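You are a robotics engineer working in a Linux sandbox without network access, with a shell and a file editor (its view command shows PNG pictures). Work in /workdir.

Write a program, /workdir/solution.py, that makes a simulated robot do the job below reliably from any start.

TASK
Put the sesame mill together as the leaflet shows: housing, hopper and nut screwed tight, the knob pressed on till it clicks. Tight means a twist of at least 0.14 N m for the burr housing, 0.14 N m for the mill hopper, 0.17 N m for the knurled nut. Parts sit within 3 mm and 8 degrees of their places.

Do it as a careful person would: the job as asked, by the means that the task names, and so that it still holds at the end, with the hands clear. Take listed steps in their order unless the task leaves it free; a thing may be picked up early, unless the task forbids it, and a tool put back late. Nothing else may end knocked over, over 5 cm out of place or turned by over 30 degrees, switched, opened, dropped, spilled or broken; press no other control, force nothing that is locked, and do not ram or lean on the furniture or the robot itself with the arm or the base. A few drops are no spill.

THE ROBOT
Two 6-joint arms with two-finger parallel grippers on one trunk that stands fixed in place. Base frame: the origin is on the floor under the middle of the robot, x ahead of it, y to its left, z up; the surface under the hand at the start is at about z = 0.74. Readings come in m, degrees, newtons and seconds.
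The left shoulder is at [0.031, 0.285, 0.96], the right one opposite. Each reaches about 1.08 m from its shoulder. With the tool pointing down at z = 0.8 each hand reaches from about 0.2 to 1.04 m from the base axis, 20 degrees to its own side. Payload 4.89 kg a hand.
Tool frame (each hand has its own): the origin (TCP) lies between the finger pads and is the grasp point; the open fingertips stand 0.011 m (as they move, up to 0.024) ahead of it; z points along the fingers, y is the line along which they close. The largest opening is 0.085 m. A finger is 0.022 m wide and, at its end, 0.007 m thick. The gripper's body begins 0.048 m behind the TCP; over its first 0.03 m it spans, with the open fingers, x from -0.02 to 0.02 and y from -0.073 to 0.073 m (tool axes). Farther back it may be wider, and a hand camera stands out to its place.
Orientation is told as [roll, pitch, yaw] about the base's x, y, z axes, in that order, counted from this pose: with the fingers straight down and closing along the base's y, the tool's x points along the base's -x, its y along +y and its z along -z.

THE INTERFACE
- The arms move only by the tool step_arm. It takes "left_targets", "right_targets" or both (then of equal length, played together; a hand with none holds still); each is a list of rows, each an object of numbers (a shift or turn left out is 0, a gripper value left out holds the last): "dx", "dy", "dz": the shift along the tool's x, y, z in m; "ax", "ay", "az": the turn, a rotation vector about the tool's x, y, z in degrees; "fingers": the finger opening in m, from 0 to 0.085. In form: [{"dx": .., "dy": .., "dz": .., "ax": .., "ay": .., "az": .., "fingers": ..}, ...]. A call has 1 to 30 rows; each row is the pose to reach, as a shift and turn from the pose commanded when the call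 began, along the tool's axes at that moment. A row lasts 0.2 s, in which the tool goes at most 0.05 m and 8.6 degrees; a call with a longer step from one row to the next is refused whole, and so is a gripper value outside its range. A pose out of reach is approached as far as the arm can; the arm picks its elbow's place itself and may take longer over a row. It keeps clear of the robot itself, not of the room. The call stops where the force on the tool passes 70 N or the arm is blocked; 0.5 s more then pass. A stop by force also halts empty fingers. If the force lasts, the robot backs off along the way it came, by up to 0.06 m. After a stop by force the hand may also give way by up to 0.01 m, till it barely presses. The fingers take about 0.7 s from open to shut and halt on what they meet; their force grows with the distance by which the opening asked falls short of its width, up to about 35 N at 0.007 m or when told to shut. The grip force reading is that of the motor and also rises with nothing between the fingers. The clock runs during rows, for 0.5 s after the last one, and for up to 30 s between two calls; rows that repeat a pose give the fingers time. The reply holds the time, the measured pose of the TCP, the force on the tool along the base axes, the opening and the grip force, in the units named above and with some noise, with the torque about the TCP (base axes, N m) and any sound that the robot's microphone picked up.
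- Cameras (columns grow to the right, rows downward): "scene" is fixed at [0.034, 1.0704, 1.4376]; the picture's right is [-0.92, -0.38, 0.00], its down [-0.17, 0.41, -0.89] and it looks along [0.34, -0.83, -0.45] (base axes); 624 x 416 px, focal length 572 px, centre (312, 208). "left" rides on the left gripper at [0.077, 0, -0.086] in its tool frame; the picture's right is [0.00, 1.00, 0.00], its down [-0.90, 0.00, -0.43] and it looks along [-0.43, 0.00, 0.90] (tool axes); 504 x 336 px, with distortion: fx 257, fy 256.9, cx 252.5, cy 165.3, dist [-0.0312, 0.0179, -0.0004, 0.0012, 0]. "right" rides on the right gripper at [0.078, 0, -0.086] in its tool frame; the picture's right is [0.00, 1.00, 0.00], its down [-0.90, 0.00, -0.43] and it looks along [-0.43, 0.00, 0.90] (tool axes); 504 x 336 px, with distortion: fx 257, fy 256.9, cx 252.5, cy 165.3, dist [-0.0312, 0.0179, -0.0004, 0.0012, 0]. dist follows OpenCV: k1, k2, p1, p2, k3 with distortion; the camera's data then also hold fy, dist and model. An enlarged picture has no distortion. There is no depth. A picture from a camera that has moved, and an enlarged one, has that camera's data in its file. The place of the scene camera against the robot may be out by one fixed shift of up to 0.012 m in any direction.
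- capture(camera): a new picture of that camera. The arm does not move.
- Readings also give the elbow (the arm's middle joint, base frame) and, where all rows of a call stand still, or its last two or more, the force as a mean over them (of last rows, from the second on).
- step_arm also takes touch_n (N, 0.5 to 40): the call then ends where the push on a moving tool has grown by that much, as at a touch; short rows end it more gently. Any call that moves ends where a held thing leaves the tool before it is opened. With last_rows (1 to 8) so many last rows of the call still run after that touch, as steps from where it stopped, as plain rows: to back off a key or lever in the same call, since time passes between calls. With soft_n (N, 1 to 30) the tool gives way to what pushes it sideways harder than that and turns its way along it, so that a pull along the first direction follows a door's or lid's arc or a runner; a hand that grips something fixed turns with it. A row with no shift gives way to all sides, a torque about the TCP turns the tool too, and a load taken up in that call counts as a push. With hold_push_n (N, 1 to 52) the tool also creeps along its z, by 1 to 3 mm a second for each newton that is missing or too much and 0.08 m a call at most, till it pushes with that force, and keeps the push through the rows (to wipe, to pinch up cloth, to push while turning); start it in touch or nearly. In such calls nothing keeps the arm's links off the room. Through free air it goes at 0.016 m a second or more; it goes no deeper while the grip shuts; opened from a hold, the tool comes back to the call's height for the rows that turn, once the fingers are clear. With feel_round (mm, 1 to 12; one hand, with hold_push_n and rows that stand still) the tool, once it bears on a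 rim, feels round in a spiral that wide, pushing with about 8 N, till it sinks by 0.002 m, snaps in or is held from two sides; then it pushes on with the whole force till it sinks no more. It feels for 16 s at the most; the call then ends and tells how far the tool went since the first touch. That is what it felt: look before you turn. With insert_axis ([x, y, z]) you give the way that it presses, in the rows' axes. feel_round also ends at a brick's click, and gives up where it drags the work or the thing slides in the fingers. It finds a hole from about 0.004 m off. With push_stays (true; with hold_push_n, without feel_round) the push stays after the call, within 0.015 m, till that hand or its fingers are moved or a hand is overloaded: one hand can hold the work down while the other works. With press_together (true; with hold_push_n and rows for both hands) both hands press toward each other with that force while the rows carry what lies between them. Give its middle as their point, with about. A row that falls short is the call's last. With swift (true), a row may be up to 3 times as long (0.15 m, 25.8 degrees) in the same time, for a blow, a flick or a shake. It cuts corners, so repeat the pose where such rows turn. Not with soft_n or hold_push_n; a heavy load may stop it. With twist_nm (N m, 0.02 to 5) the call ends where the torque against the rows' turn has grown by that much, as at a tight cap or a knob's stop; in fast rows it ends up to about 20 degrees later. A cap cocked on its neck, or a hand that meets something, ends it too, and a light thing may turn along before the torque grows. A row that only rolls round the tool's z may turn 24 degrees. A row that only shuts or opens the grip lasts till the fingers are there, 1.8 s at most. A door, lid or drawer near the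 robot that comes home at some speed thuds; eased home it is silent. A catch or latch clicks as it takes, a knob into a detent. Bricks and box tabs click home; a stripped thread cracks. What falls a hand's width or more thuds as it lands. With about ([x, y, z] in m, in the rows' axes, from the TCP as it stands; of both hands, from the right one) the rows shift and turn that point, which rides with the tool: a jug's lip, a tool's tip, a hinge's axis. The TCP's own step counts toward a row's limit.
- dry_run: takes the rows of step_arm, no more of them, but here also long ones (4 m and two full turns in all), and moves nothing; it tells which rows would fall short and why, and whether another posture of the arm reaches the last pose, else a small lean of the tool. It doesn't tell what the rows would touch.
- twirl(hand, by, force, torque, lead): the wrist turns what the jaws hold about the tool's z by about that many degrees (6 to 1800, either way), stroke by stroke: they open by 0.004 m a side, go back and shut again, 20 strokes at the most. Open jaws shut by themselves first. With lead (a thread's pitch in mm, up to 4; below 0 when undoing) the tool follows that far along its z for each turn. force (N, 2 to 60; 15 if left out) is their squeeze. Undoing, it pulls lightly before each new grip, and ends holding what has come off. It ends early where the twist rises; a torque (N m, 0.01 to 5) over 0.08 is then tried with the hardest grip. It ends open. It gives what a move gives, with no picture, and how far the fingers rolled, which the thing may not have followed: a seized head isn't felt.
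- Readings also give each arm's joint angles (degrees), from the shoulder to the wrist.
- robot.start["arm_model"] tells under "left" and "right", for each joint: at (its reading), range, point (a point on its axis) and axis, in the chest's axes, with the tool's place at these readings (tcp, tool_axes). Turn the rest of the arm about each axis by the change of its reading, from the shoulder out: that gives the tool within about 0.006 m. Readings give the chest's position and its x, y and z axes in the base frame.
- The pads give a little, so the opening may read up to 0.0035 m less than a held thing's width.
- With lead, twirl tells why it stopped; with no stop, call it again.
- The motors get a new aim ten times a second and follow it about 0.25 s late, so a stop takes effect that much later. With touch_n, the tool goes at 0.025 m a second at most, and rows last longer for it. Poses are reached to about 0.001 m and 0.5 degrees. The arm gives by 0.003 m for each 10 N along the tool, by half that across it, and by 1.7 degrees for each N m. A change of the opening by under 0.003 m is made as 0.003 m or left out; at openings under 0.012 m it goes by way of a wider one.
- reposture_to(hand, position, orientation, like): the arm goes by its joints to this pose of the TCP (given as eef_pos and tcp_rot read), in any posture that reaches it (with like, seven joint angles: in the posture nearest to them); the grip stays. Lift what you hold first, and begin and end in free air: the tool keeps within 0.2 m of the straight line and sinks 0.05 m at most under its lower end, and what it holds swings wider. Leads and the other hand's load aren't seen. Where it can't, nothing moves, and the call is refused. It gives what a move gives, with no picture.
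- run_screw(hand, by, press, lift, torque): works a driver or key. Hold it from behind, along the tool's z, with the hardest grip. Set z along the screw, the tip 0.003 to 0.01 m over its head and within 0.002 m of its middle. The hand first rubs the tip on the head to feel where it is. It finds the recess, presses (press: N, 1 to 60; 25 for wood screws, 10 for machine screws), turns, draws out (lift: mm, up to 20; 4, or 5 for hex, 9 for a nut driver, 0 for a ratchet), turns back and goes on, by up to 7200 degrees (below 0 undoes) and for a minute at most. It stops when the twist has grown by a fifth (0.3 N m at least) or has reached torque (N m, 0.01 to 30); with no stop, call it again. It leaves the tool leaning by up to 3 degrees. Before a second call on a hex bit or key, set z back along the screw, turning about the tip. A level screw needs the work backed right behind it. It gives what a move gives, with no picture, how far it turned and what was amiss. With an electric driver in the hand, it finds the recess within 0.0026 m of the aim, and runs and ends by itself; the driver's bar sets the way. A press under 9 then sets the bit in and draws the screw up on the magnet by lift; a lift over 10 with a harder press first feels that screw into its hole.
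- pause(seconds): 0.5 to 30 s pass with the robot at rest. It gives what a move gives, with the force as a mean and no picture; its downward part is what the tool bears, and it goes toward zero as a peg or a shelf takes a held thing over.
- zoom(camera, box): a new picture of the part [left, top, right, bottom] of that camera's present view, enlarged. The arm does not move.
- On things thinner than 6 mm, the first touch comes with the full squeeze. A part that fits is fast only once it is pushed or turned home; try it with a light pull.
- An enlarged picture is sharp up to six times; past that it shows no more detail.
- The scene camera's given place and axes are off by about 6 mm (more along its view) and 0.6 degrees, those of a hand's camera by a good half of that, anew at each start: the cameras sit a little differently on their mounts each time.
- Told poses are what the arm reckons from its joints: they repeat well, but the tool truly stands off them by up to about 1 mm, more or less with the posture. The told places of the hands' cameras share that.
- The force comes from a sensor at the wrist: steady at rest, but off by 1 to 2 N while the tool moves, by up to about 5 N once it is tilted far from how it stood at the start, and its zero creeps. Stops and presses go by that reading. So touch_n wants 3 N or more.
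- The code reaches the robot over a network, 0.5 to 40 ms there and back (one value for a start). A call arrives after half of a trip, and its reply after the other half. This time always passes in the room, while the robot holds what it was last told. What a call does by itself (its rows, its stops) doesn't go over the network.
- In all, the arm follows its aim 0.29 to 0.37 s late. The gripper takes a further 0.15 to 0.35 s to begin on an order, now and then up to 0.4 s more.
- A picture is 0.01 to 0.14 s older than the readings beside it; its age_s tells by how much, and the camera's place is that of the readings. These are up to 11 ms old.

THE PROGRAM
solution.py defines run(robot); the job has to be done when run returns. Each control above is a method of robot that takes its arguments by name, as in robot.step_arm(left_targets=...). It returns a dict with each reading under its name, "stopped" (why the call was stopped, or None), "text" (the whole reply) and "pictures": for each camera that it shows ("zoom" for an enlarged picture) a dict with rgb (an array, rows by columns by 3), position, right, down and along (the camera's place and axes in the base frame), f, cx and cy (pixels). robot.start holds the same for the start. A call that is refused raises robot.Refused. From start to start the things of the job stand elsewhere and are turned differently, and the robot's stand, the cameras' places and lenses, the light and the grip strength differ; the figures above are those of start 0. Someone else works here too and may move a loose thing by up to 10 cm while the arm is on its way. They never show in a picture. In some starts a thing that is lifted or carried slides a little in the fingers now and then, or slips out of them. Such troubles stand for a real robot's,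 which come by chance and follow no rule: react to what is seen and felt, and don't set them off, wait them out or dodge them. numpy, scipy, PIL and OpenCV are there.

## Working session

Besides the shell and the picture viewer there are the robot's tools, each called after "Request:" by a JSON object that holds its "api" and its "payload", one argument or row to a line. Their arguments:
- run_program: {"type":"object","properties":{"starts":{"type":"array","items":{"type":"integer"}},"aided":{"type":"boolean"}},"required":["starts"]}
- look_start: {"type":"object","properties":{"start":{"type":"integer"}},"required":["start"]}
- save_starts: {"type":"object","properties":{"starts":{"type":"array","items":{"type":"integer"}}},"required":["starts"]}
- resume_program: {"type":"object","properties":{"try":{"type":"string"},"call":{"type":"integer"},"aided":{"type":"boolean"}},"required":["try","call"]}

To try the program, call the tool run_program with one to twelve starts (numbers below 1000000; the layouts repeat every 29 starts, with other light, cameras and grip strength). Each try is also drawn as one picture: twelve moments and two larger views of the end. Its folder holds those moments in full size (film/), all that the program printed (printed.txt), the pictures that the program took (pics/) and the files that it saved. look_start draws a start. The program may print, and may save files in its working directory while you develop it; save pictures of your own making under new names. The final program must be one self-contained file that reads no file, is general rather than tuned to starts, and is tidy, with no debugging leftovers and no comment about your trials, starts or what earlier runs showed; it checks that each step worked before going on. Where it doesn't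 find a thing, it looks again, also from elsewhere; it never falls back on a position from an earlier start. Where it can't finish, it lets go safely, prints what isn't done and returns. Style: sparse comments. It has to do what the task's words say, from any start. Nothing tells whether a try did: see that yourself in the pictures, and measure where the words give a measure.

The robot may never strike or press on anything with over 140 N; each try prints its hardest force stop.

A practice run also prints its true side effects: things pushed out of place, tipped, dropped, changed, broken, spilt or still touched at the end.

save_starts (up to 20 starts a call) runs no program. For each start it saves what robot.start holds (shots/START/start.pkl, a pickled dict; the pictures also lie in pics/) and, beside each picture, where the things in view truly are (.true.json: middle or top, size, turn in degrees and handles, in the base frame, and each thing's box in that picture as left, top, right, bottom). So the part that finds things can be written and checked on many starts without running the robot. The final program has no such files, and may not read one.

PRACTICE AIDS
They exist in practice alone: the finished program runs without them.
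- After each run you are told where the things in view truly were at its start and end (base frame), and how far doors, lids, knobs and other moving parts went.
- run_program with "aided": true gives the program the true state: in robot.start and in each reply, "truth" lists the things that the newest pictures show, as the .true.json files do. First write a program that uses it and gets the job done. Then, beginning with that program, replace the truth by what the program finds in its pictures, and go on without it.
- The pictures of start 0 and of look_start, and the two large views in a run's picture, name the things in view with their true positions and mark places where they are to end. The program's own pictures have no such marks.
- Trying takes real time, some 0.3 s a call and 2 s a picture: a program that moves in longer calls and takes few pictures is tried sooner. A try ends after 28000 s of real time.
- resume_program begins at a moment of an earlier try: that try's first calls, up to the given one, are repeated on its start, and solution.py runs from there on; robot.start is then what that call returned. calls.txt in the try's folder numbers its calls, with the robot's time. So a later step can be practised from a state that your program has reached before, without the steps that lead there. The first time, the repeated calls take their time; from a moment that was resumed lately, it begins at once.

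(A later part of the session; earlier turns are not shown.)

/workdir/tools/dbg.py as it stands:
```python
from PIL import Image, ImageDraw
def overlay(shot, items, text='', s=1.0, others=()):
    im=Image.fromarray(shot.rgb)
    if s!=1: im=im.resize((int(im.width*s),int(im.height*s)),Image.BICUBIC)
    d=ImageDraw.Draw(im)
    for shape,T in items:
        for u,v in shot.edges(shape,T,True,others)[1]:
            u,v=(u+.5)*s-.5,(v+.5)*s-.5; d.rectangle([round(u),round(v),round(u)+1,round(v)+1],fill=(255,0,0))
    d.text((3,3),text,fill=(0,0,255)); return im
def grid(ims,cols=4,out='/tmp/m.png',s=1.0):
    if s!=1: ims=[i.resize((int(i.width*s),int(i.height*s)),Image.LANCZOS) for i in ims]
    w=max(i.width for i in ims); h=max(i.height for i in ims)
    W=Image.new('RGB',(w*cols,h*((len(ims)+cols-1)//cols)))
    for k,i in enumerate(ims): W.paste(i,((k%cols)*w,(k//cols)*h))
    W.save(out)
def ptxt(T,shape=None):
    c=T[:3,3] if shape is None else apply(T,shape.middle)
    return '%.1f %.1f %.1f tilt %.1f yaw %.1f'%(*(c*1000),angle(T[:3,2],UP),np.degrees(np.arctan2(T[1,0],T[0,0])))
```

```bash
cd /workdir && ls runs/049_start138/pics | wc -l && ls runs/049_start138/pics | tr '\n' ' ' && echo && ls runs/049_start140/pics | tr '\n' ' '
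```

```text
386
000_left.json 000_left.png 000_right.json 000_right.png 000_scene.json 000_scene.png 002_left.json 002_left.png 004_left.json 004_left.png 007_left.json 007_left.png 009_right.json 009_right.png 011_right.json 011_right.png 014_right.json 014_right.png 017_zoom.json 017_zoom.png 019_zoom.json 019_zoom.png 023_zoom.json 023_zoom.png 026_zoom.json 026_zoom.png 029_zoom.json 029_zoom.png 031_zoom.json 031_zoom.png 035_zoom.json 035_zoom.png 037_zoom.json 037_zoom.png 041_zoom.json 041_zoom.png 044_zoom.json 044_zoom.png 047_zoom.json 047_zoom.png 049_zoom.json 049_zoom.png 053_zoom.json 053_zoom.png 055_zoom.json 055_zoom.png 058_right.json 058_right.png 060_right.json 060_right.png 062_right.json 062_right.png 065_right.json 065_right.png 067_left.json 067_left.png 070_left.json 070_left.png 072_left.json 072_left.png 074_left.json 074_left.png 077_zoom.json 077_zoom.png 079_zoom.json 079_zoom.png 081_zoom.json 081_zoom.png 084_zoom.json 084_zoom.png 086_zoom.json 086_zoom.png 088_zoom.json 088_zoom.png 091_zoom.json 091_zoom.png 093_zoom.json 093_zoom.png 095_zoom.json 095_zoom.png 098_zoom.json 098_zoom.png 100_zoom.json 100_zoom.png 102_zoom.json 102_zoom.png 103_zoom.json 103_zoom.png 106_zoom.json 106_zoom.png 108_zoom.json 108_zoom.png 110_zoom.json 110_zoom.png 113_zoom.json 113_zoom.png 115_zoom.json 115_zoom.png 117_zoom.json 117_zoom.png 119_zoom.json 119_zoom.png 123_zoom.json 123_zoom.png 125_zoom.json 125_zoom.png 135_zoom.json 135_zoom.png 136_zoom.json 136_zoom.png 166_zoom.json 166_zoom.png 168_zoom.json 168_zoom.png 181_left.json 181_left.png 183_left.json 183_left.png 185_left.json 185_left.png 187_left.json 187_left.png 189_right.json 189_right.png 191_right.json 191_right.png 193_right.json 193_right.png 196_right.json 196_right.png 199_zoom.json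 199_zoom.png 201_zoom.json 201_zoom.png 203_zoom.json 203_zoom.png 205_zoom.json 205_zoom.png 207_zoom.json 207_zoom.png 209_zoom.json 209_zoom.png 211_zoom.json 211_zoom.png 214_zoom.json 214_zoom.png 216_zoom.json 216_zoom.png 218_zoom.json 218_zoom.png 220_zoom.json 220_zoom.png 222_zoom.json 222_zoom.png 224_zoom.json 224_zoom.png 226_zoom.json 226_zoom.png 229_zoom.json 229_zoom.png 231_zoom.json 231_zoom.png 233_zoom.json 233_zoom.png 235_zoom.json 235_zoom.png 237_zoom.json 237_zoom.png 241_zoom.json 241_zoom.png 243_zoom.json 243_zoom.png 250_zoom.json 250_zoom.png 252_zoom.json 252_zoom.png 259_zoom.json 259_zoom.png 261_zoom.json 261_zoom.png 270_zoom.json 270_zoom.png 277_zoom.json 277_zoom.png 280_zoom.json 280_zoom.png 288_zoom.json 288_zoom.png 289_zoom.json 289_zoom.png 297_zoom.json 297_zoom.png 299_zoom.json 299_zoom.png 306_zoom.json 306_zoom.png 307_zoom.json 307_zoom.png 308_zoom.json 308_zoom.png 314_zoom.json 314_zoom.png 316_zoom.json 316_zoom.png 318_zoom.json 318_zoom.png 326_zoom.json 326_zoom.png 327_zoom.json 327_zoom.png 334_zoom.json 334_zoom.png 352_right.json 352_right.png 354_right.json 354_right.png 356_right.json 356_right.png 358_right.json 358_right.png 360_left.json 360_left.png 362_left.json 362_left.png 364_left.json 364_left.png 366_left.json 366_left.png 369_zoom.json 369_zoom.png 371_zoom.json 371_zoom.png 373_zoom.json 373_zoom.png 375_zoom.json 375_zoom.png 377_zoom.json 377_zoom.png 379_zoom.json 379_zoom.png 381_zoom.json 381_zoom.png 383_zoom.json 383_zoom.png 384_zoom.json 384_zoom.png 386_zoom.json 386_zoom.png 388_zoom.json 388_zoom.png 391_zoom.json 391_zoom.png 392_zoom.json 392_zoom.png 394_zoom.json 394_zoom.png 396_zoom.json 396_zoom.png 398_zoom.json 398_zoom.png 400_zoom.json 400_zoom.png 402_zoom.json 402_zoom.png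 404_zoom.json 404_zoom.png 406_zoom.json 406_zoom.png 408_zoom.json 408_zoom.png 412_zoom.json 412_zoom.png 414_zoom.json 414_zoom.png 423_zoom.json 423_zoom.png 425_zoom.json 425_zoom.png 434_zoom.json 434_zoom.png 436_zoom.json 436_zoom.png 445_right.json 445_right.png 447_right.json 447_right.png 450_right.json 450_right.png 452_right.json 452_right.png 454_left.json 454_left.png 456_left.json 456_left.png 458_left.json 458_left.png 460_left.json 460_left.png 463_zoom.json 463_zoom.png 465_zoom.json 465_zoom.png 467_zoom.json 467_zoom.png 469_zoom.json 469_zoom.png 471_zoom.json 471_zoom.png 473_zoom.json 473_zoom.png 475_zoom.json 475_zoom.png 477_zoom.json 477_zoom.png 478_zoom.json 478_zoom.png 480_zoom.json 480_zoom.png 482_zoom.json 482_zoom.png 484_zoom.json 484_zoom.png 486_zoom.json 486_zoom.png 488_zoom.json 488_zoom.png 491_zoom.json 491_zoom.png 493_zoom.json 493_zoom.png 495_zoom.json 495_zoom.png 497_zoom.json 497_zoom.png 499_zoom.json 499_zoom.png 501_zoom.json 501_zoom.png 503_zoom.json 503_zoom.png 505_zoom.json 505_zoom.png 507_zoom.json 507_zoom.png 509_zoom.json 509_zoom.png 511_zoom.json 511_zoom.png 513_zoom.json 513_zoom.png 515_zoom.json 515_zoom.png 518_zoom.json 518_zoom.png 521_zoom.json 521_zoom.png 523_zoom.json 523_zoom.png 525_left.json 525_left.png 527_left.json 527_left.png 529_left.json 529_left.png 531_left.json 531_left.png 533_right.json 533_right.png 535_right.json 535_right.png 537_right.json 537_right.png 539_right.json 539_right.png 541_zoom.json 541_zoom.png 543_zoom.json 543_zoom.png 545_zoom.json 545_zoom.png 548_zoom.json 548_zoom.png 552_zoom.json 552_zoom.png 555_zoom.json 555_zoom.png 
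000_left.json 000_left.png 000_right.json 000_right.png 000_scene.json 000_scene.png 002_left.json 002_left.png 004_left.json 004_left.png 007_left.json 007_left.png 009_right.json 009_right.png 012_right.json 012_right.png 014_right.json 014_right.png 017_zoom.json 017_zoom.png 019_zoom.json 019_zoom.png 023_zoom.json 023_zoom.png 026_zoom.json 026_zoom.png 029_zoom.json 029_zoom.png 031_zoom.json 031_zoom.png 035_zoom.json 035_zoom.png 037_zoom.json 037_zoom.png 041_zoom.json 041_zoom.png 044_zoom.json 044_zoom.png 047_zoom.json 047_zoom.png 049_zoom.json 049_zoom.png 053_zoom.json 053_zoom.png 055_zoom.json 055_zoom.png 058_right.json 058_right.png 060_right.json 060_right.png 062_right.json 062_right.png 065_right.json 065_right.png 067_left.json 067_left.png 070_left.json 070_left.png 072_left.json 072_left.png 074_left.json 074_left.png 077_zoom.json 077_zoom.png 079_zoom.json 079_zoom.png 080_zoom.json 080_zoom.png 082_zoom.json 082_zoom.png 085_zoom.json 085_zoom.png 087_zoom.json 087_zoom.png 090_zoom.json 090_zoom.png 092_zoom.json 092_zoom.png 094_zoom.json 094_zoom.png 097_zoom.json 097_zoom.png 099_zoom.json 099_zoom.png 101_zoom.json 101_zoom.png 102_zoom.json 102_zoom.png 105_zoom.json 105_zoom.png 107_zoom.json 107_zoom.png 109_zoom.json 109_zoom.png 112_zoom.json 112_zoom.png 114_zoom.json 114_zoom.png 115_zoom.json 115_zoom.png 117_zoom.json 117_zoom.png 121_zoom.json 121_zoom.png 123_zoom.json 123_zoom.png 133_zoom.json 133_zoom.png 134_zoom.json 134_zoom.png 164_zoom.json 164_zoom.png 166_zoom.json 166_zoom.png 178_left.json 178_left.png 180_left.json 180_left.png 183_left.json 183_left.png 185_left.json 185_left.png 187_right.json 187_right.png 189_right.json 189_right.png 191_right.json 191_right.png 193_right.json 193_right.png 196_zoom.json 196_zoom.png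 198_zoom.json 198_zoom.png 200_zoom.json 200_zoom.png 201_zoom.json 201_zoom.png 203_zoom.json 203_zoom.png 205_zoom.json 205_zoom.png 207_zoom.json 207_zoom.png 209_zoom.json 209_zoom.png 212_zoom.json 212_zoom.png 214_zoom.json 214_zoom.png 216_zoom.json 216_zoom.png 218_zoom.json 218_zoom.png 220_zoom.json 220_zoom.png 222_zoom.json 222_zoom.png 225_zoom.json 225_zoom.png 227_zoom.json 227_zoom.png 229_zoom.json 229_zoom.png 231_zoom.json 231_zoom.png 234_zoom.json 234_zoom.png 237_zoom.json 237_zoom.png 246_zoom.json 246_zoom.png 252_zoom.json 252_zoom.png 254_zoom.json 254_zoom.png 264_zoom.json 264_zoom.png 266_zoom.json 266_zoom.png 274_zoom.json 274_zoom.png 282_zoom.json 282_zoom.png 284_zoom.json 284_zoom.png 290_zoom.json 290_zoom.png 292_zoom.json 292_zoom.png 299_zoom.json 299_zoom.png 301_zoom.json 301_zoom.png 308_zoom.json 308_zoom.png 310_zoom.json 310_zoom.png 316_zoom.json 316_zoom.png 318_zoom.json 318_zoom.png 325_right.json 325_right.png 327_right.json 327_right.png 329_right.json 329_right.png 331_right.json 331_right.png 333_left.json 333_left.png 335_left.json 335_left.png 337_left.json 337_left.png 339_left.json 339_left.png 342_zoom.json 342_zoom.png 344_zoom.json 344_zoom.png 345_zoom.json 345_zoom.png 347_zoom.json 347_zoom.png 349_zoom.json 349_zoom.png 351_zoom.json 351_zoom.png 353_zoom.json 353_zoom.png 355_zoom.json 355_zoom.png 357_zoom.json 357_zoom.png 360_zoom.json 360_zoom.png 362_zoom.json 362_zoom.png 364_zoom.json 364_zoom.png 365_zoom.json 365_zoom.png 367_zoom.json 367_zoom.png 369_zoom.json 369_zoom.png 371_zoom.json 371_zoom.png 373_zoom.json 373_zoom.png 375_zoom.json 375_zoom.png 376_zoom.json 376_zoom.png 379_zoom.json 379_zoom.png 381_zoom.json 381_zoom.png 383_zoom.json 383_zoom.png 384_zoom.json 384_zoom.png 386_zoom.json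 386_zoom.png 388_zoom.json 388_zoom.png 390_zoom.json 390_zoom.png 392_zoom.json 392_zoom.png 394_zoom.json 394_zoom.png 397_zoom.json 397_zoom.png 399_zoom.json 399_zoom.png 401_zoom.json 401_zoom.png 403_zoom.json 403_zoom.png 405_zoom.json 405_zoom.png 407_zoom.json 407_zoom.png 410_zoom.json 410_zoom.png 412_zoom.json 412_zoom.png 421_zoom.json 421_zoom.png 423_zoom.json 423_zoom.png 431_zoom.json 431_zoom.png 433_zoom.json 433_zoom.png 442_zoom.json 442_zoom.png 444_zoom.json 444_zoom.png 452_zoom.json 452_zoom.png 454_zoom.json 454_zoom.png 462_zoom.json 462_zoom.png 464_zoom.json 464_zoom.png 472_zoom.json 472_zoom.png 475_zoom.json 475_zoom.png 482_zoom.json 482_zoom.png 484_zoom.json 484_zoom.png 493_zoom.json 493_zoom.png 495_zoom.json 495_zoom.png 502_zoom.json 502_zoom.png 504_zoom.json 504_zoom.png 513_zoom.json 513_zoom.png 515_zoom.json 515_zoom.png 522_zoom.json 522_zoom.png 524_zoom.json 524_zoom.png 532_zoom.json 532_zoom.png 534_zoom.json 534_zoom.png 541_zoom.json 541_zoom.png 543_zoom.json 543_zoom.png 551_zoom.json 551_zoom.png 553_zoom.json 553_zoom.png 561_zoom.json 561_zoom.png 563_zoom.json 563_zoom.png 571_zoom.json 571_zoom.png 573_zoom.json 573_zoom.png 580_zoom.json 580_zoom.png 582_zoom.json 582_zoom.png 590_left.json 590_left.png 592_left.json 592_left.png 594_left.json 594_left.png 596_left.json 596_left.png 598_right.json 598_right.png 600_right.json 600_right.png 602_right.json 602_right.png 604_right.json 604_right.png 606_zoom.json 606_zoom.png 608_zoom.json 608_zoom.png 609_zoom.json 609_zoom.png 611_zoom.json 611_zoom.png 613_zoom.json 613_zoom.png 616_zoom.json 616_zoom.png 618_zoom.json 618_zoom.png 620_zoom.json 620_zoom.png 622_zoom.json 622_zoom.png 624_zoom.json 624_zoom.png 626_zoom.json 626_zoom.png 628_zoom.json 628_zoom.png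 629_zoom.json 629_zoom.png 631_zoom.json 631_zoom.png 632_zoom.json 632_zoom.png 634_zoom.json 634_zoom.png 636_zoom.json 636_zoom.png 638_zoom.json 638_zoom.png 640_zoom.json 640_zoom.png 642_zoom.json 642_zoom.png 644_zoom.json 644_zoom.png 646_zoom.json 646_zoom.png 647_zoom.json 647_zoom.png 649_zoom.json 649_zoom.png 651_zoom.json 651_zoom.png 652_zoom.json 652_zoom.png 655_zoom.json 655_zoom.png 656_zoom.json 656_zoom.png 658_zoom.json 658_zoom.png 660_zoom.json 660_zoom.png 662_zoom.json 662_zoom.png 664_zoom.json 664_zoom.png 666_zoom.json 666_zoom.png 669_zoom.json 669_zoom.png 671_zoom.json 671_zoom.png 679_zoom.json 679_zoom.png 681_zoom.json 681_zoom.png 689_zoom.json 689_zoom.png 691_zoom.json 691_zoom.png 698_zoom.json 698_zoom.png 700_zoom.json 700_zoom.png 707_zoom.json 707_zoom.png 709_zoom.json 709_zoom.png 718_zoom.json 718_zoom.png 720_zoom.json 720_zoom.png 728_zoom.json 728_zoom.png 730_zoom.json 730_zoom.png 737_zoom.json 737_zoom.png 739_zoom.json 739_zoom.png 747_zoom.json 747_zoom.png 749_zoom.json 749_zoom.png 756_zoom.json 756_zoom.png 758_zoom.json 758_zoom.png 765_zoom.json 765_zoom.png 767_zoom.json 767_zoom.png 775_zoom.json 775_zoom.png 777_zoom.json 777_zoom.png 
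```

View /workdir/runs/049_start138/film.png

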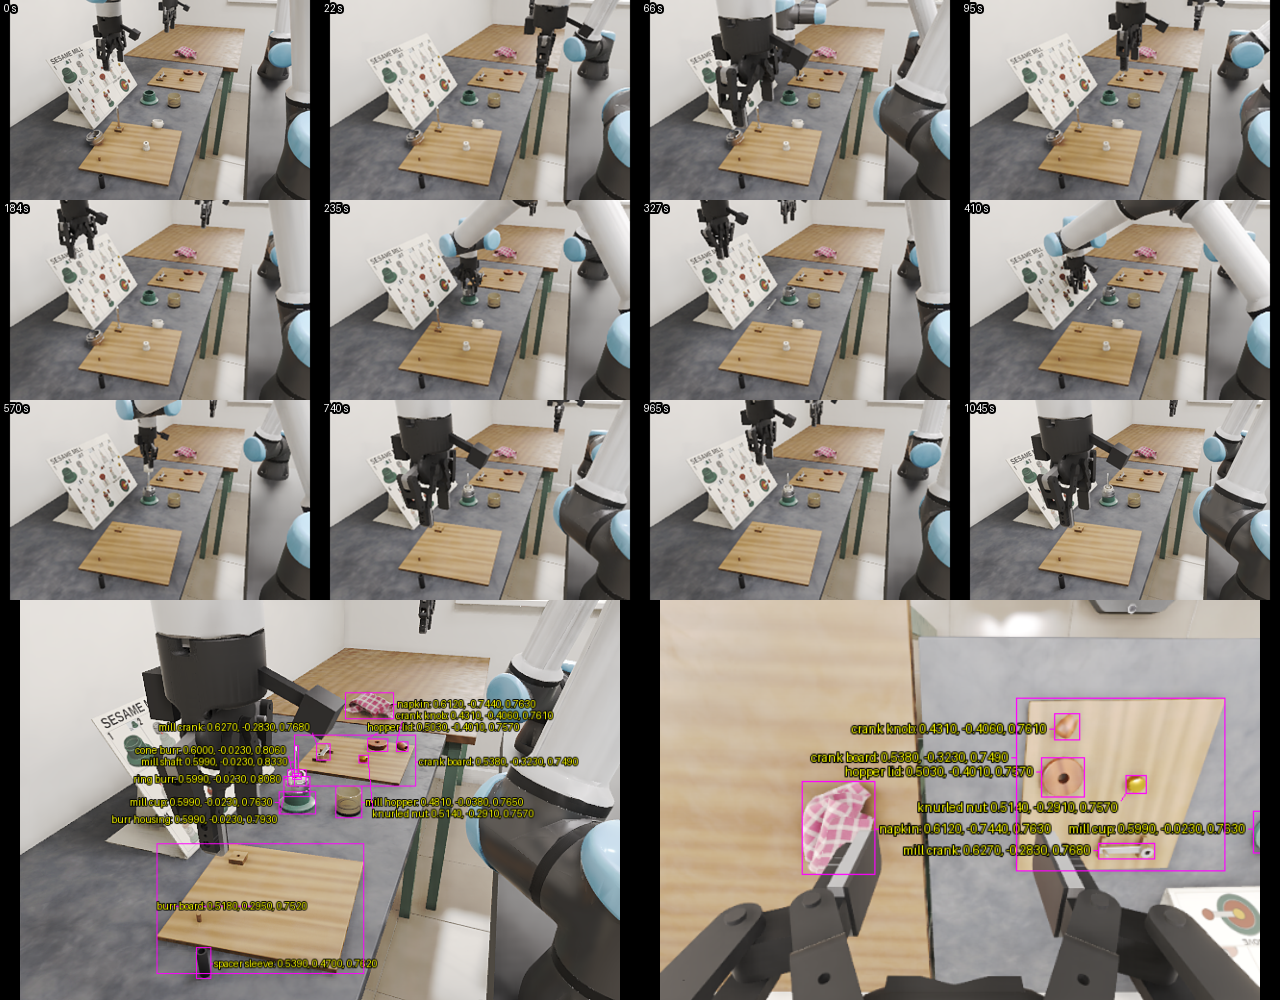

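View /workdir/runs/049_start140/film.png

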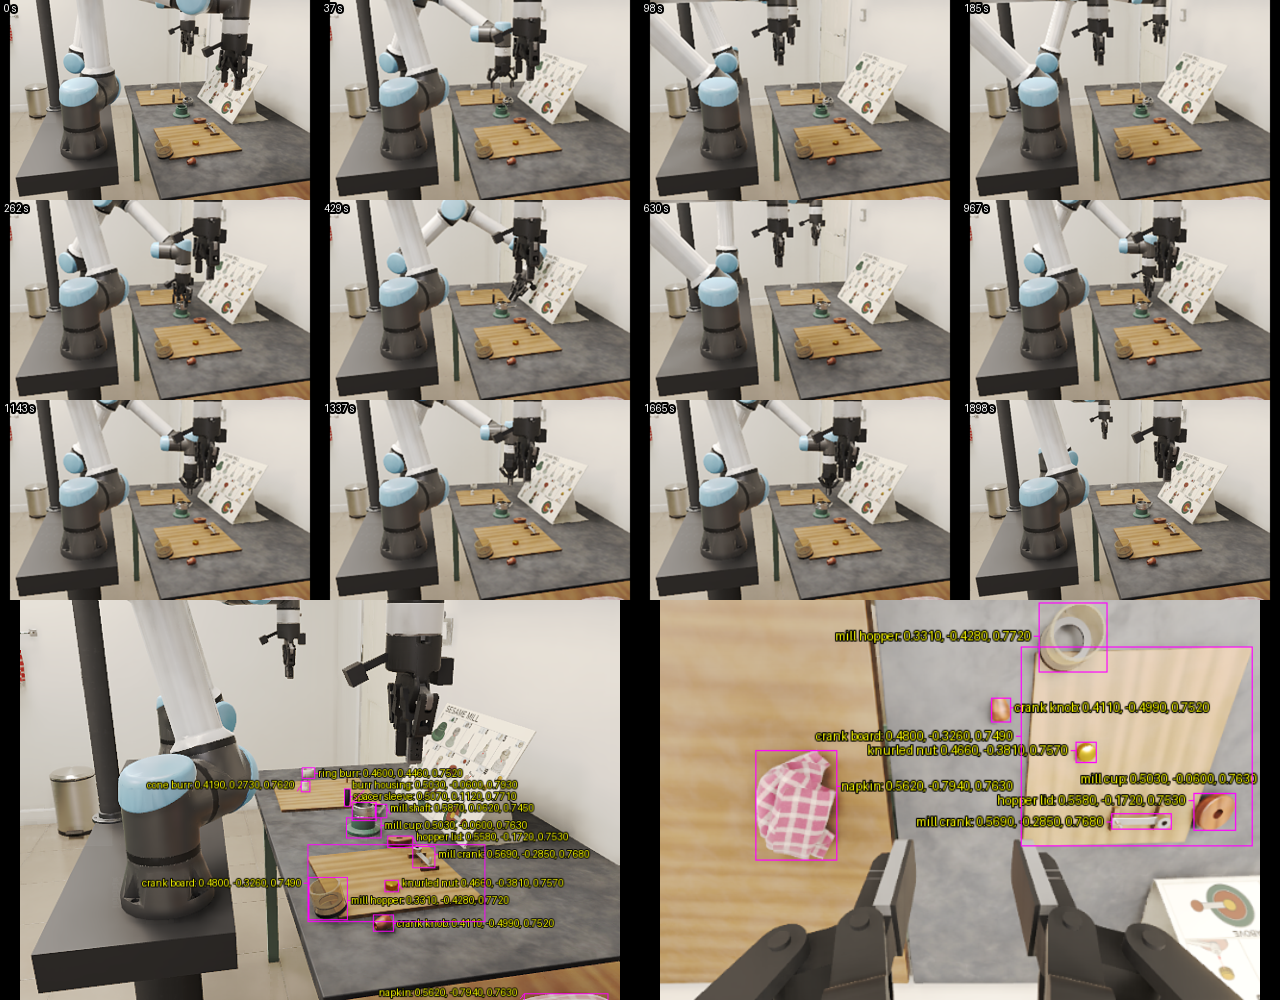

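```bash
cd /workdir && cat > /tmp/mont.py <<'EOF'
import sys, cv2, numpy as np, glob
run, out, cols = sys.argv[1], sys.argv[2], int(sys.argv[3])
ims=[]
for n in sys.argv[4:]:
    f=glob.glob(f'/workdir/runs/{run}/pics/{int(n):03d}_*.png')[0]
    im=cv2.resize(cv2.imread(f),(504,336)); cv2.putText(im,n,(5,25),0,0.8,(0,0,255),2); ims.append(im)
while len(ims)%cols: ims.append(np.zeros_like(ims[0]))
cv2.imwrite(out,np.vstack([np.hstack(ims[i:i+cols]) for i in range(0,len(ims),cols)]))
EOF
python /tmp/mont.py 049_start138 /tmp/a.png 3 288 289 306 308 314 316 326 327 334; python /tmp/mont.py 049_start140 /tmp/b.png 3 234 237 246 252 264 274 282 290 299 308 421 431; sed -n 225,345p runs/049_start138/calls.txt | awk '{printf "%s:%s:%s ", $1,$2,$4}'; echo; sed -n 228,320p runs/049_start140/calls.txt | awk '{printf "%s:%s:%s ", $1,$2,$4}'; cat tools/relocate.py | head -60
```

```text
225:438.1:step_arm 226:438.1:zoom 227:447.5:step_arm 228:448.6:step_arm 229:450.2:step_arm 230:451.5:step_arm 231:452.8:step_arm 232:459.6:step_arm 233:463.2:step_arm 234:463.2:zoom 235:464.4:step_arm 236:466.1:step_arm 237:467.3:step_arm 238:468.4:step_arm 239:475.0:step_arm 240:480.9:step_arm 241:480.9:zoom 242:484.4:step_arm 243:484.4:zoom 244:492.6:step_arm 245:493.7:step_arm 246:496.1:step_arm 247:497.2:step_arm 248:498.6:step_arm 249:499.9:step_arm 250:504.1:step_arm 251:504.1:zoom 252:504.4:zoom 253:509.7:step_arm 254:512.0:step_arm 255:513.3:step_arm 256:514.4:step_arm 257:519.8:step_arm 258:523.3:step_arm 259:523.3:zoom 260:525.0:step_arm 261:525.0:zoom 262:527.3:step_arm 263:528.4:step_arm 264:530.0:step_arm 265:531.5:step_arm 266:532.8:step_arm 267:537.1:step_arm 268:537.1:zoom 269:537.5:zoom 270:537.5:zoom 271:540.5:step_arm 272:545.0:step_arm 273:546.3:step_arm 274:547.1:step_arm 275:547.1:zoom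 276:551.4:step_arm 277:551.4:zoom 278:553.3:step_arm 279:553.3:zoom 280:557.3:step_arm 281:558.4:step_arm 282:559.8:step_arm 283:560.9:step_arm 284:562.3:step_arm 285:563.6:step_arm 286:567.0:step_arm 287:567.0:zoom 288:567.5:zoom 289:570.1:step_arm 290:571.2:step_arm 291:575.7:step_arm 292:577.0:step_arm 293:577.9:step_arm 294:577.9:zoom 295:584.1:step_arm 296:590.2:step_arm 297:591.3:step_arm 298:592.7:step_arm 299:593.8:step_arm 300:595.7:step_arm 301:597.6:step_arm 302:598.5:step_arm 303:602.0:step_arm 304:603.1:step_arm 305:604.5:step_arm 306:605.6:step_arm 307:608.1:step_arm 308:609.6:step_arm 309:610.5:step_arm 310:614.4:step_arm 311:614.4:capture 312:616.5:step_arm 313:616.5:capture 314:618.6:step_arm 315:618.6:capture 316:620.7:step_arm 317:620.8:capture 318:624.1:step_arm 319:624.1:capture 320:626.2:step_arm 321:626.2:capture 322:628.3:step_arm 323:628.3:capture 324:630.4:step_arm 325:630.4:capture 326:662.5:step_arm 327:662.5:zoom 328:664.6:step_arm 329:664.6:zoom 330:669.9:step_arm 331:669.9:zoom 332:672.0:step_arm 333:672.0:zoom 334:676.3:step_arm 335:676.3:zoom 336:678.5:step_arm 337:678.5:zoom 338:683.9:step_arm 339:683.9:zoom 340:686.0:step_arm 341:686.0:zoom 342:688.4:zoom 343:690.5:step_arm 344:690.5:zoom 345:696.0:step_arm 
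228:439.3:step_arm 229:440.3:step_arm 230:440.4:zoom 231:443.4:step_arm 232:443.5:zoom 233:451.0:step_arm 234:452.7:step_arm 235:453.7:step_arm 236:455.2:step_arm 237:456.5:step_arm 238:460.6:step_arm 239:460.6:zoom 240:461.8:step_arm 241:463.4:step_arm 242:464.6:step_arm 243:465.5:step_arm 244:471.4:step_arm 245:477.1:step_arm 246:477.2:zoom 247:479.2:step_arm 248:479.2:zoom 249:487.3:step_arm 250:490.0:step_arm 251:492.1:step_arm 252:493.8:step_arm 253:497.2:step_arm 254:497.3:zoom 255:500.4:step_arm 256:500.4:zoom 257:509.3:step_arm 258:512.1:step_arm 259:514.2:step_arm 260:515.7:step_arm 261:518.8:step_arm 262:518.8:zoom 263:520.8:step_arm 264:520.9:zoom 265:529.4:step_arm 266:532.2:step_arm 267:534.3:step_arm 268:535.8:step_arm 269:538.8:step_arm 270:538.9:zoom 271:540.9:step_arm 272:541.0:zoom 273:550.0:step_arm 274:552.8:step_arm 275:554.9:step_arm 276:556.4:step_arm 277:559.5:step_arm 278:559.5:zoom 279:561.6:step_arm 280:561.6:zoom 281:571.4:step_arm 282:574.2:step_arm 283:576.3:step_arm 284:577.9:step_arm 285:581.4:step_arm 286:581.5:capture 287:583.5:step_arm 288:583.6:capture 289:585.7:step_arm 290:585.7:capture 291:587.8:step_arm 292:587.8:capture 293:591.1:step_arm 294:591.1:capture 295:593.2:step_arm 296:593.3:capture 297:595.4:step_arm 298:595.4:capture 299:597.5:step_arm 300:597.5:capture 301:629.6:step_arm 302:629.7:zoom 303:631.8:step_arm 304:631.8:zoom 305:635.0:zoom 306:637.1:step_arm 307:637.2:zoom 308:643.5:step_arm 309:643.5:zoom 310:645.6:step_arm 311:645.6:zoom 312:652.7:step_arm 313:652.8:zoom 314:654.8:step_arm 315:654.9:zoom 316:661.0:step_arm 317:661.0:zoom 318:663.1:step_arm 319:663.1:zoom 320:668.4:step_arm """replays locate on logged pictures"""
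import sys, pickle, glob, re, time, os
args=sys.argv[1:]; sys.argv=['x']
os.environ.setdefault('SOL','/tmp/sol.py')
exec(open('/workdir/tools/mock.py').read().split("class Mock")[0])
exec(open('/workdir/tools/dbg.py').read())
def mk(d):
    s=Shot.__new__(Shot); s.__dict__.update(d); s.cache={}; return s
pat,upset=args[0],int(args[1]); ims=[]
G['note']=lambda tag,name,shots,T,text='',quiet=False:(res.append((T,text)))
for run in args[2:]:
  for d in sorted(glob.glob('/workdir/runs/'+run+'*')):
    st=sorted(glob.glob(d+'/state_pre_housing.pkl'))+sorted(glob.glob(d+'/state_up_*.pkl'),key=os.path.getmtime)
    if not st: continue
    st=pickle.load(open(st[0],'rb'))['job']
    for n,tag,name,shots,T,text in pickle.load(open(d+'/log.pkl','rb')):
        if tag!='locate' or not re.search(pat,name): continue
        job=Search.__new__(Search); job.__dict__.update(st); job.parts={}
        job.parts[name]=shifted(T,np.array([0.002,-0.002,0])); job.upset={name} if upset else set()
        job.travel=lambda *a:None; job.view_from_above=lambda *a:None
        S=[mk(s) for s in shots]; it=iter(S)
        class H: shoot=staticmethod(lambda *a:next(it))
        res=[]; t=time.time()
        try: job.locate(H,name); ok='ok'
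        except Failure: ok='FAIL'
        print(d[14:],n,name,'was',ptxt(T),text[6:15],'now',ptxt(res[0][0]),res[0][1][6:15],ok,'%.1fs'%(time.time()-t),flush=True)
        ims+=[overlay(s,[(SHAPES[name],res[0][0])],'%s %d'%(d[14:],n)) for s in S]
grid(ims[:24],4,s=0.7)
```

View /tmp/a.png

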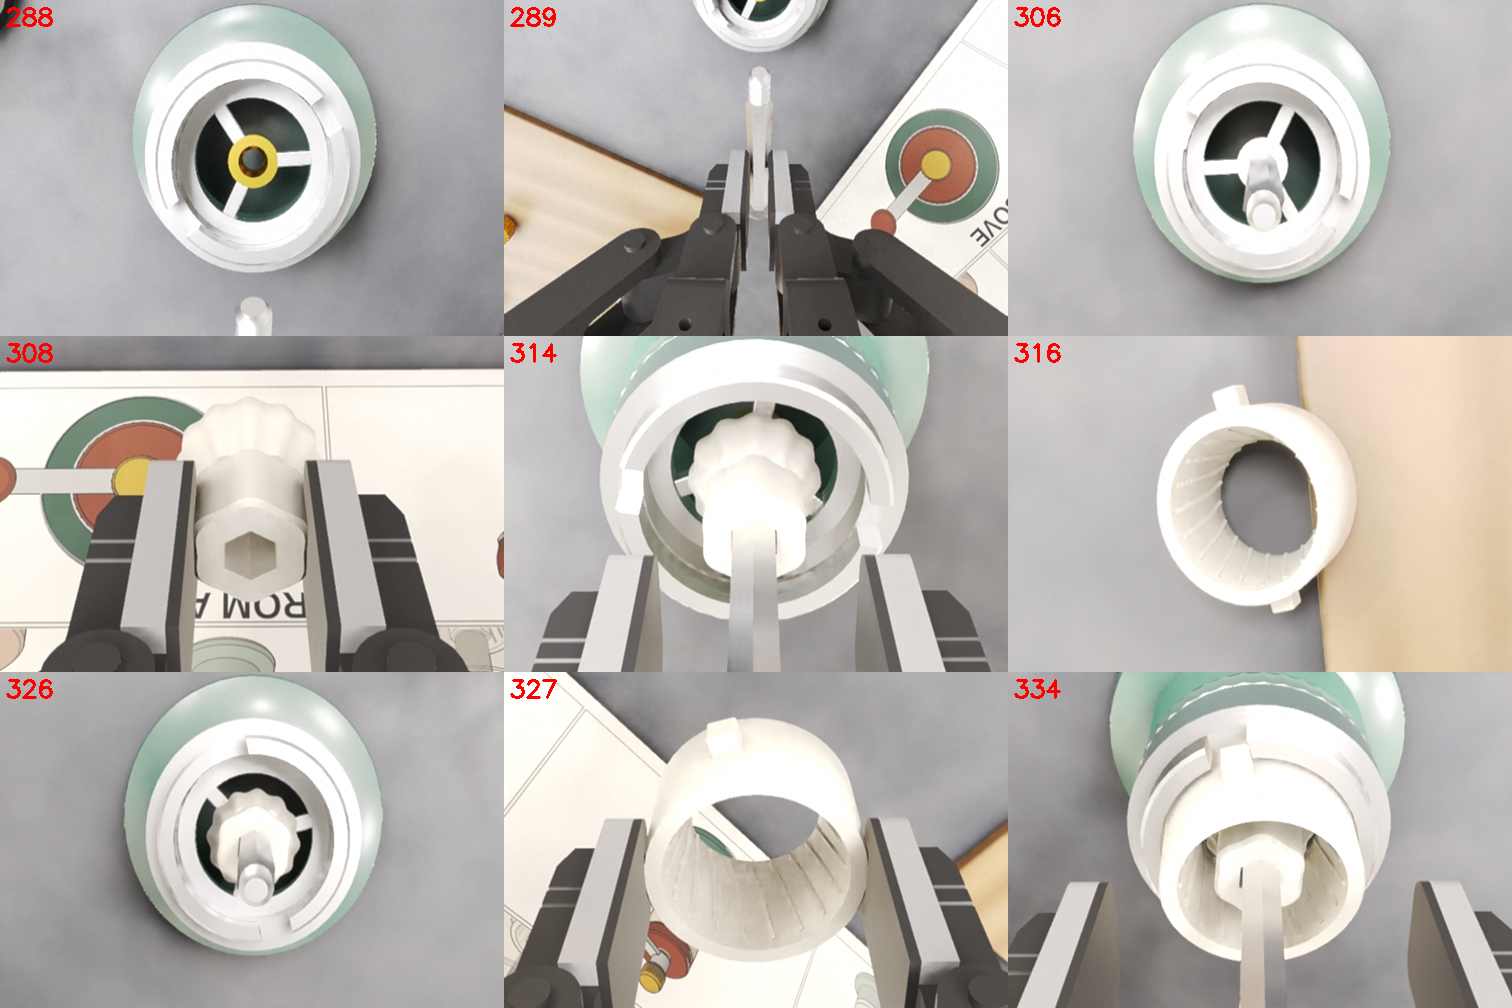

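View /tmp/b.png

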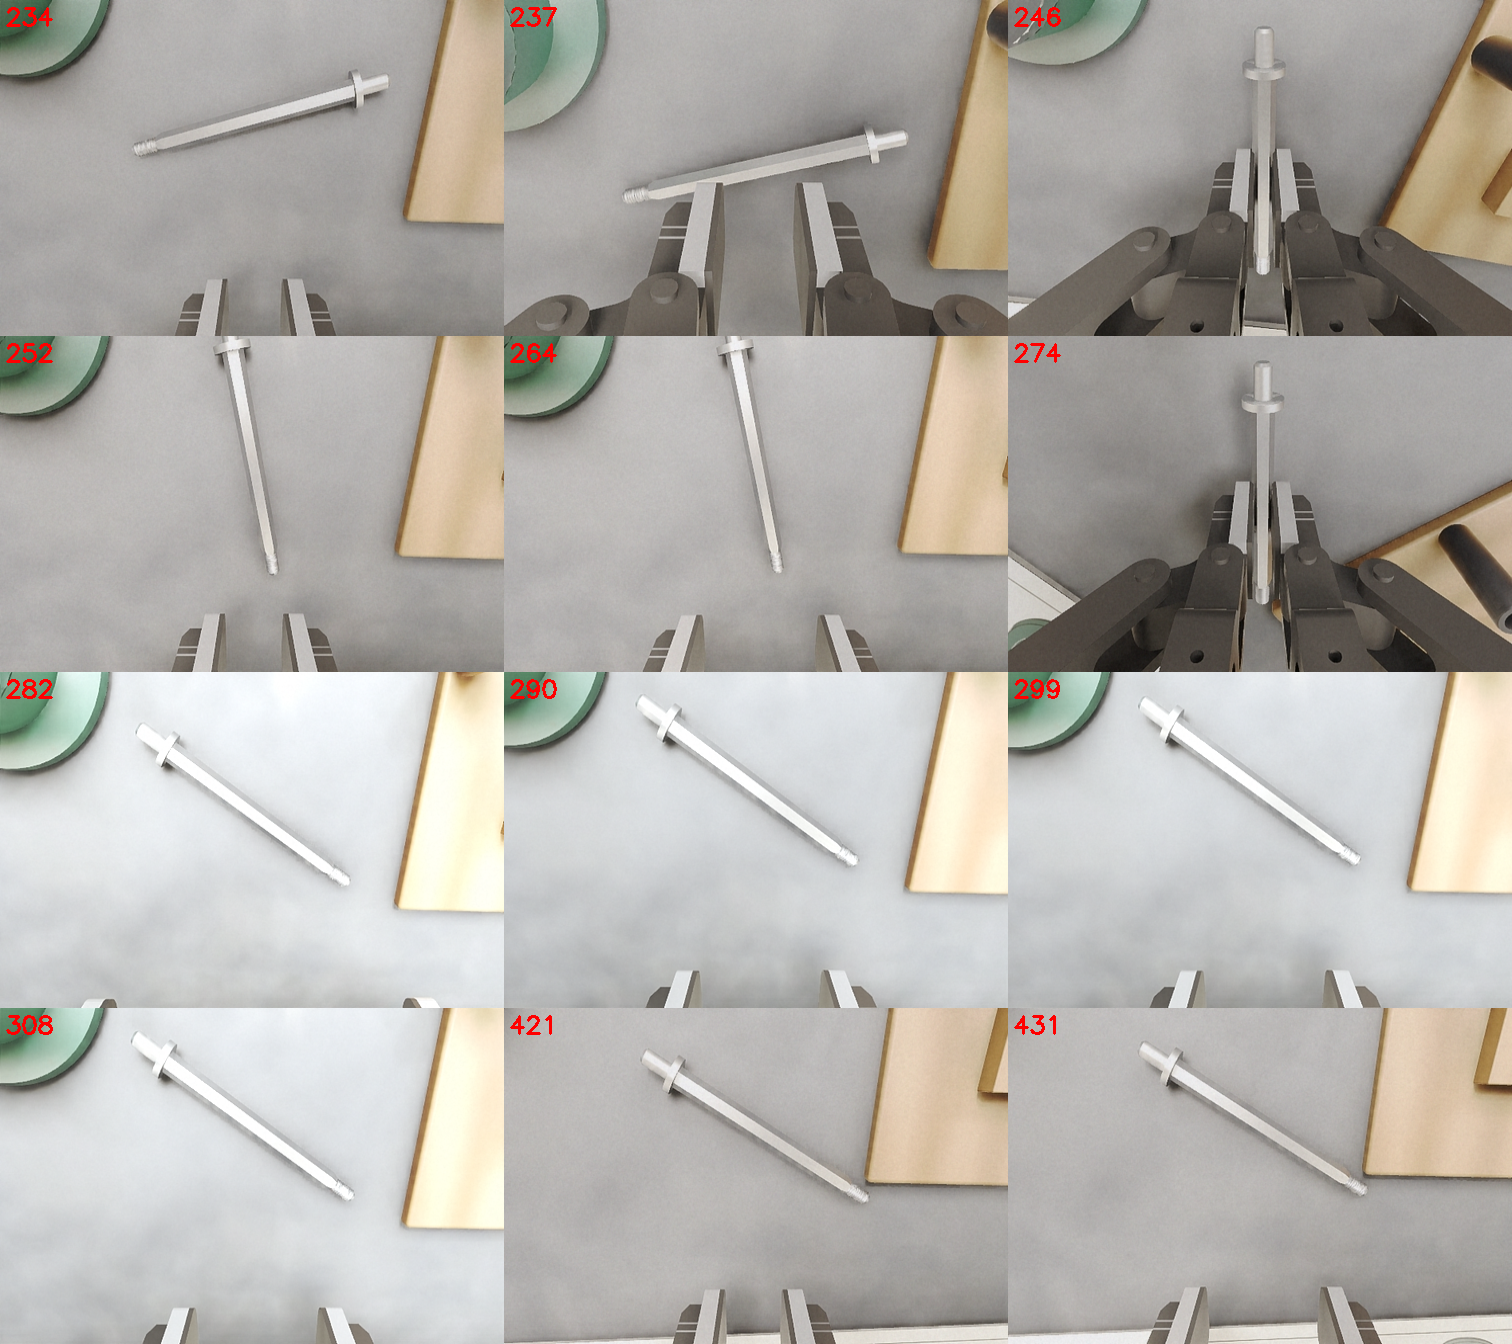

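```bash
cd /workdir && cat tools/cover.py && sed -n 1,70p tools/geo.py && cat exp/f1.py | head -60 && cat runs/049_start140/pics/282_zoom.json | head -c 600; echo; cat runs/049_start140/pics/252_zoom.json | head -c 600; nproc
```

```text
"""how often a dropped part lands where no grasp fits"""
import sys, time
args=sys.argv[1:]; sys.argv=['x']
exec(open('/workdir/tools/mock.py').read().split("if __name__")[0])
import io, contextlib
class Done(Exception): pass
N=int(os.environ.get('N',12))
for spec in args:
  name,tilt=spec.split(':'); tilt=int(tilt); res=[]; t0=time.time()
  for i in (map(int,os.environ["I"].split()) if "I" in os.environ else range(N)):
    rng=np.random.default_rng(i+int(os.environ.get('SEED',100))); lay=int(rng.integers(29))
    m=Mock(lay); job=Job(m); G['TRUTH']=[load(lay)]; m.start['truth']=list(load(lay).values())
    try: true_survey(job)
    except KeyError: continue
    if name not in job.parts or 'cup' not in job.parts: continue
    for n in STANDS:
        if n in job.parts: job.fixtures.append(Solid(job.parts[n]@pose(STANDS[n][0]),*STANDS[n][1])); job.origins[n]=job.parts[n]
    for n in ORDER[:ORDER.index(name)]:
        job.mill.append(n); job.parts[n]=job.seat(n,90)
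    job.upset.add(name); start=middle_of(name,job.parts[name]); tight=os.environ.get('TIGHT')
    for _ in range(20000):
        mid=start+(job.axis-start)*rng.uniform(0,1)+np.r_[rng.normal(0,0.04,2),0]
        P=job.guesses(name,mid,(tilt,),True); P=P[rng.integers(len(P))]
        if name=='crank' and points_of(name,P)[:,2].min()>job.table+0.015: continue
        P=turned(P,mid,rng.uniform(0,360))@pose(axes=spin(UP,rng.uniform(0,360)*(name!="crank")))
        pts=points_of(name,P); lv=len(job.levels(mid,0.004))
        gb=min(s.distance(pts+UP*0.002).min() for s in job.floors()[1:]) if job.levels(mid)==[job.table] else 1
        gt=min(s.distance(pts).min() for s in job.things(name))
        if lv==1 and min(gb,gt)>0.0003 and job.on_table(mid,0.03) and (not tight or min(gb,gt)<0.006): break
    job.parts[name]=P; log=[]
    def locate(h,n):
        if n=='sleeve' and tilt_of(job.parts[n])>140: job.parts[n]=job.parts[n]@pose(UP*0.045,DOWN)
    nudge0=job.nudge
    def nudge(h,n): nudge0(h,n); log.append(77)
    job.nudge=nudge; job.locate=locate; job.park=lambda h:None
    def take(hand,n,Gp,opening):
        log.append(round(float(job.merit(hand,Gp,opening,n)),1))
        if sys._getframe(1).f_code.co_name=='fetch': raise Done
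        if sys._getframe(1).f_code.co_name=='turn_crank_over': raise Done
    job.take=take
    def set_down(hand,rest): job.parts[name]=rest
    job.set_down=set_down
    if os.environ.get('HOOK'): exec(open(os.environ['HOOK']).read()); continue
    try:
        with contextlib.redirect_stdout(sys.stdout if os.environ.get("V") else io.StringIO()): job.fetch(name)
    except Done: pass
    except Failure as e: log.append(-99); print('   ',e)
    res.append((min(log),len(log),77 in log))
    if min(log)<0: print('   ',i,lay,ptxt(P),'board %.0f thing %.0f'%(gb*1000,gt*1000),log)
  print(spec,'n',len(res),'bad',sum(r[0]<0 for r in res),'awful',sum(r[0]<-2 for r in res),'nudged %d steps %.1f'%(sum(r[2] for r in res),np.mean([r[1] for r in res])),'%.0fs'%(time.time()-t0),flush=True)
"""geometric dry run with true places and stubbed vision: finds reach and route failures"""
import sys, time
args=sys.argv[1:]; sys.argv=['x']
exec(open('/workdir/tools/mock.py').read().split("if __name__")[0])
import io, contextlib
class M2(Mock):
    def step_arm(s,**k):
        job=s.job; h=next(h for h in job.hands if h.name+'_targets' in k); A=s.T[h.name]; y0=yaw_of(A@pose(axes=DOWN))
        for r in k[h.name+'_targets']:
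            B=A@pose([r.get(x,0) for x in('dx','dy','dz')],spin([r.get(x,0) for x in('ax','ay','az')],1))
            sl=h.links.slack(B)
            if sl<s.low[0]: s.low=(sl,s.step,h.name,ptxt(B@pose(axes=DOWN)),sys._getframe(2).f_code.co_name,sys._getframe(3).f_code.co_name)
            if job.boards and sl>=2:
                g=job.room(h,[B],job.body(h),job.fixtures[:2])
                if g<s.gap[0]: s.gap=(g,s.step)
        o=Mock.step_arm(s,**{a:b for a,b in k.items() if a!='twist_nm'})
        r=k[h.name+'_targets'][-1]
        if 'fingers' in r:
            s.w[h.name]=r['fingers'] if r['fingers']>0 else width_of(s.want)
        if 'touch_n' in k and h.part and h.part!='cup':
            place=job.place_of(h.part); L=s.T[h.name]@h.held
            stop=place[2]+(THREADS[h.part][1]*MM if h.part in THREADS else 0)
            if np.linalg.norm(L[:2,3]-place[:2])<0.005 and L[2,3]<stop:
                s.T[h.name]=shifted(s.T[h.name],UP*(stop-L[2,3])); s.turn=0
                o=s.reply(); o['stopped']='as much as was asked'; return o
        o=s.reply()
        if 'touch_n' in k and s.step=='knob' and not h.part: o['stopped']='as much as was asked' if s.w[h.name]<0.02 else None
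        if 'hold_push_n' in k and s.step=='knob': o['text']='heard: snap'
        if h.part in THREADS and h.part in job.mill:
            if 'twist_nm' in k:
                s.turn+=(y0-yaw_of(s.T[h.name]@pose(axes=DOWN))+30)%360-30
                if s.turn>(2400 if h.part=='nut' else 530):
                    o['stopped']='amount asked'
                    if h.part!='nut': h.held=h.held@pose((0,0,-0.004))
            if s.turn>(2400 if h.part=='nut' else 530): o[h.name+'_torque']=[0,0,0.25]
        return o
for i in (map(int,args) if args else range(29)):
    m=M2(i); job=Job(m); m.job=job; m.low=(99,); m.gap=(9,); m.turn=0; m.step='prep'; t=time.time()
    G['TRUTH']=[load(i)]; G['snapshot']=lambda *a:None
    m.start['truth']=list(load(i).values())
    try: true_survey(job)
    except KeyError:
        job.fixtures=[Solid(pose((1.087,0.095,0.873),spin([0,1,0],36))@pose((0.1,0,0)),0.1,0.21,0.165),Solid(pose((2.277,0,1)),1,3,3)]
    if os.environ.get('FALL'):
        rng=np.random.default_rng(i)
        for name in STANDS:
            job.fixtures.append(Solid(job.parts[name]@pose(STANDS[name][0]),*STANDS[name][1])); job.origins[name]=job.parts[name]
        fit0=job.fit_part
        def fit_part(name):
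            if name in FALLEN:
                job.upset.add(name)
                tilt=FALLEN[name][(i+ORDER.index(name))%len(FALLEN[name])]
                for _ in range(100):
                    mid=middle_of(name,job.parts[name])+np.r_[rng.normal(0,0.035,2),0]
                    if len(job.levels(mid,SHAPES[name].radius))>1: continue
                    P=job.guesses(name,mid,(tilt,),abs(tilt)>60); P=P[rng.integers(len(P))]@pose(axes=spin(UP,rng.uniform(0,360)*(name!="crank")))
                    if min(s.distance(points_of(name,P)).min() for s in job.things(name))>0.005 and mid[0]>job.boards[0][0]-0.15: break
                job.parts[name]=P; print('fallen',name,ptxt(P))
            fit0(name)
        job.fit_part=fit_part
    def locate(hand,name):
        if name=='sleeve' and tilt_of(job.parts[name])>140: job.parts[name]=job.parts[name]@pose(UP*0.045,DOWN)
        middle=middle_of(name,job.parts[name]); top=middle+UP*SHAPES[name].height/2*abs(job.parts[name][2,2])
        job.travel(hand,job.view_from_above(hand,top,0.165)); job.travel(hand,job.view_from_above(hand,middle,0.19+(0.054 if name=='shaft' else 0),-3)); m.want=name
    job.locate=locate; job.measure_mill=lambda h:True; job.measure_shaft=job.measure_crank=job.inspect=lambda h:True; job.look_at_seat=lambda h,n:(1,job.seat(n))
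    out=io.StringIO()
    try:
        with contextlib.redirect_stdout(out):
            job.draw_near()
            for name in ORDER:
def main(robot):
    job = Job(robot)
    job.prepare()
    snapshot(job, 'pre_housing')
    print('missing', [n for n in ORDER if n not in job.parts])
{"position": [0.5358, 0.0382, 0.9155], "right": [-0.0061, 1.0, 0.001], "down": [0.9051, 0.005, 0.4252], "along": [0.4252, 0.0035, -0.9051], "f": 378.6, "cx": 255.6, "cy": 247.0, "age_s": 0.022}
{"position": [0.541, 0.0356, 0.9053], "right": [-0.0036, 1.0, -0.0018], "down": [0.9038, 0.004, 0.428], "along": [0.428, -0.0001, -0.9038], "f": 373.5, "cx": 252.7, "cy": 243.7, "age_s": 0.025}2
```

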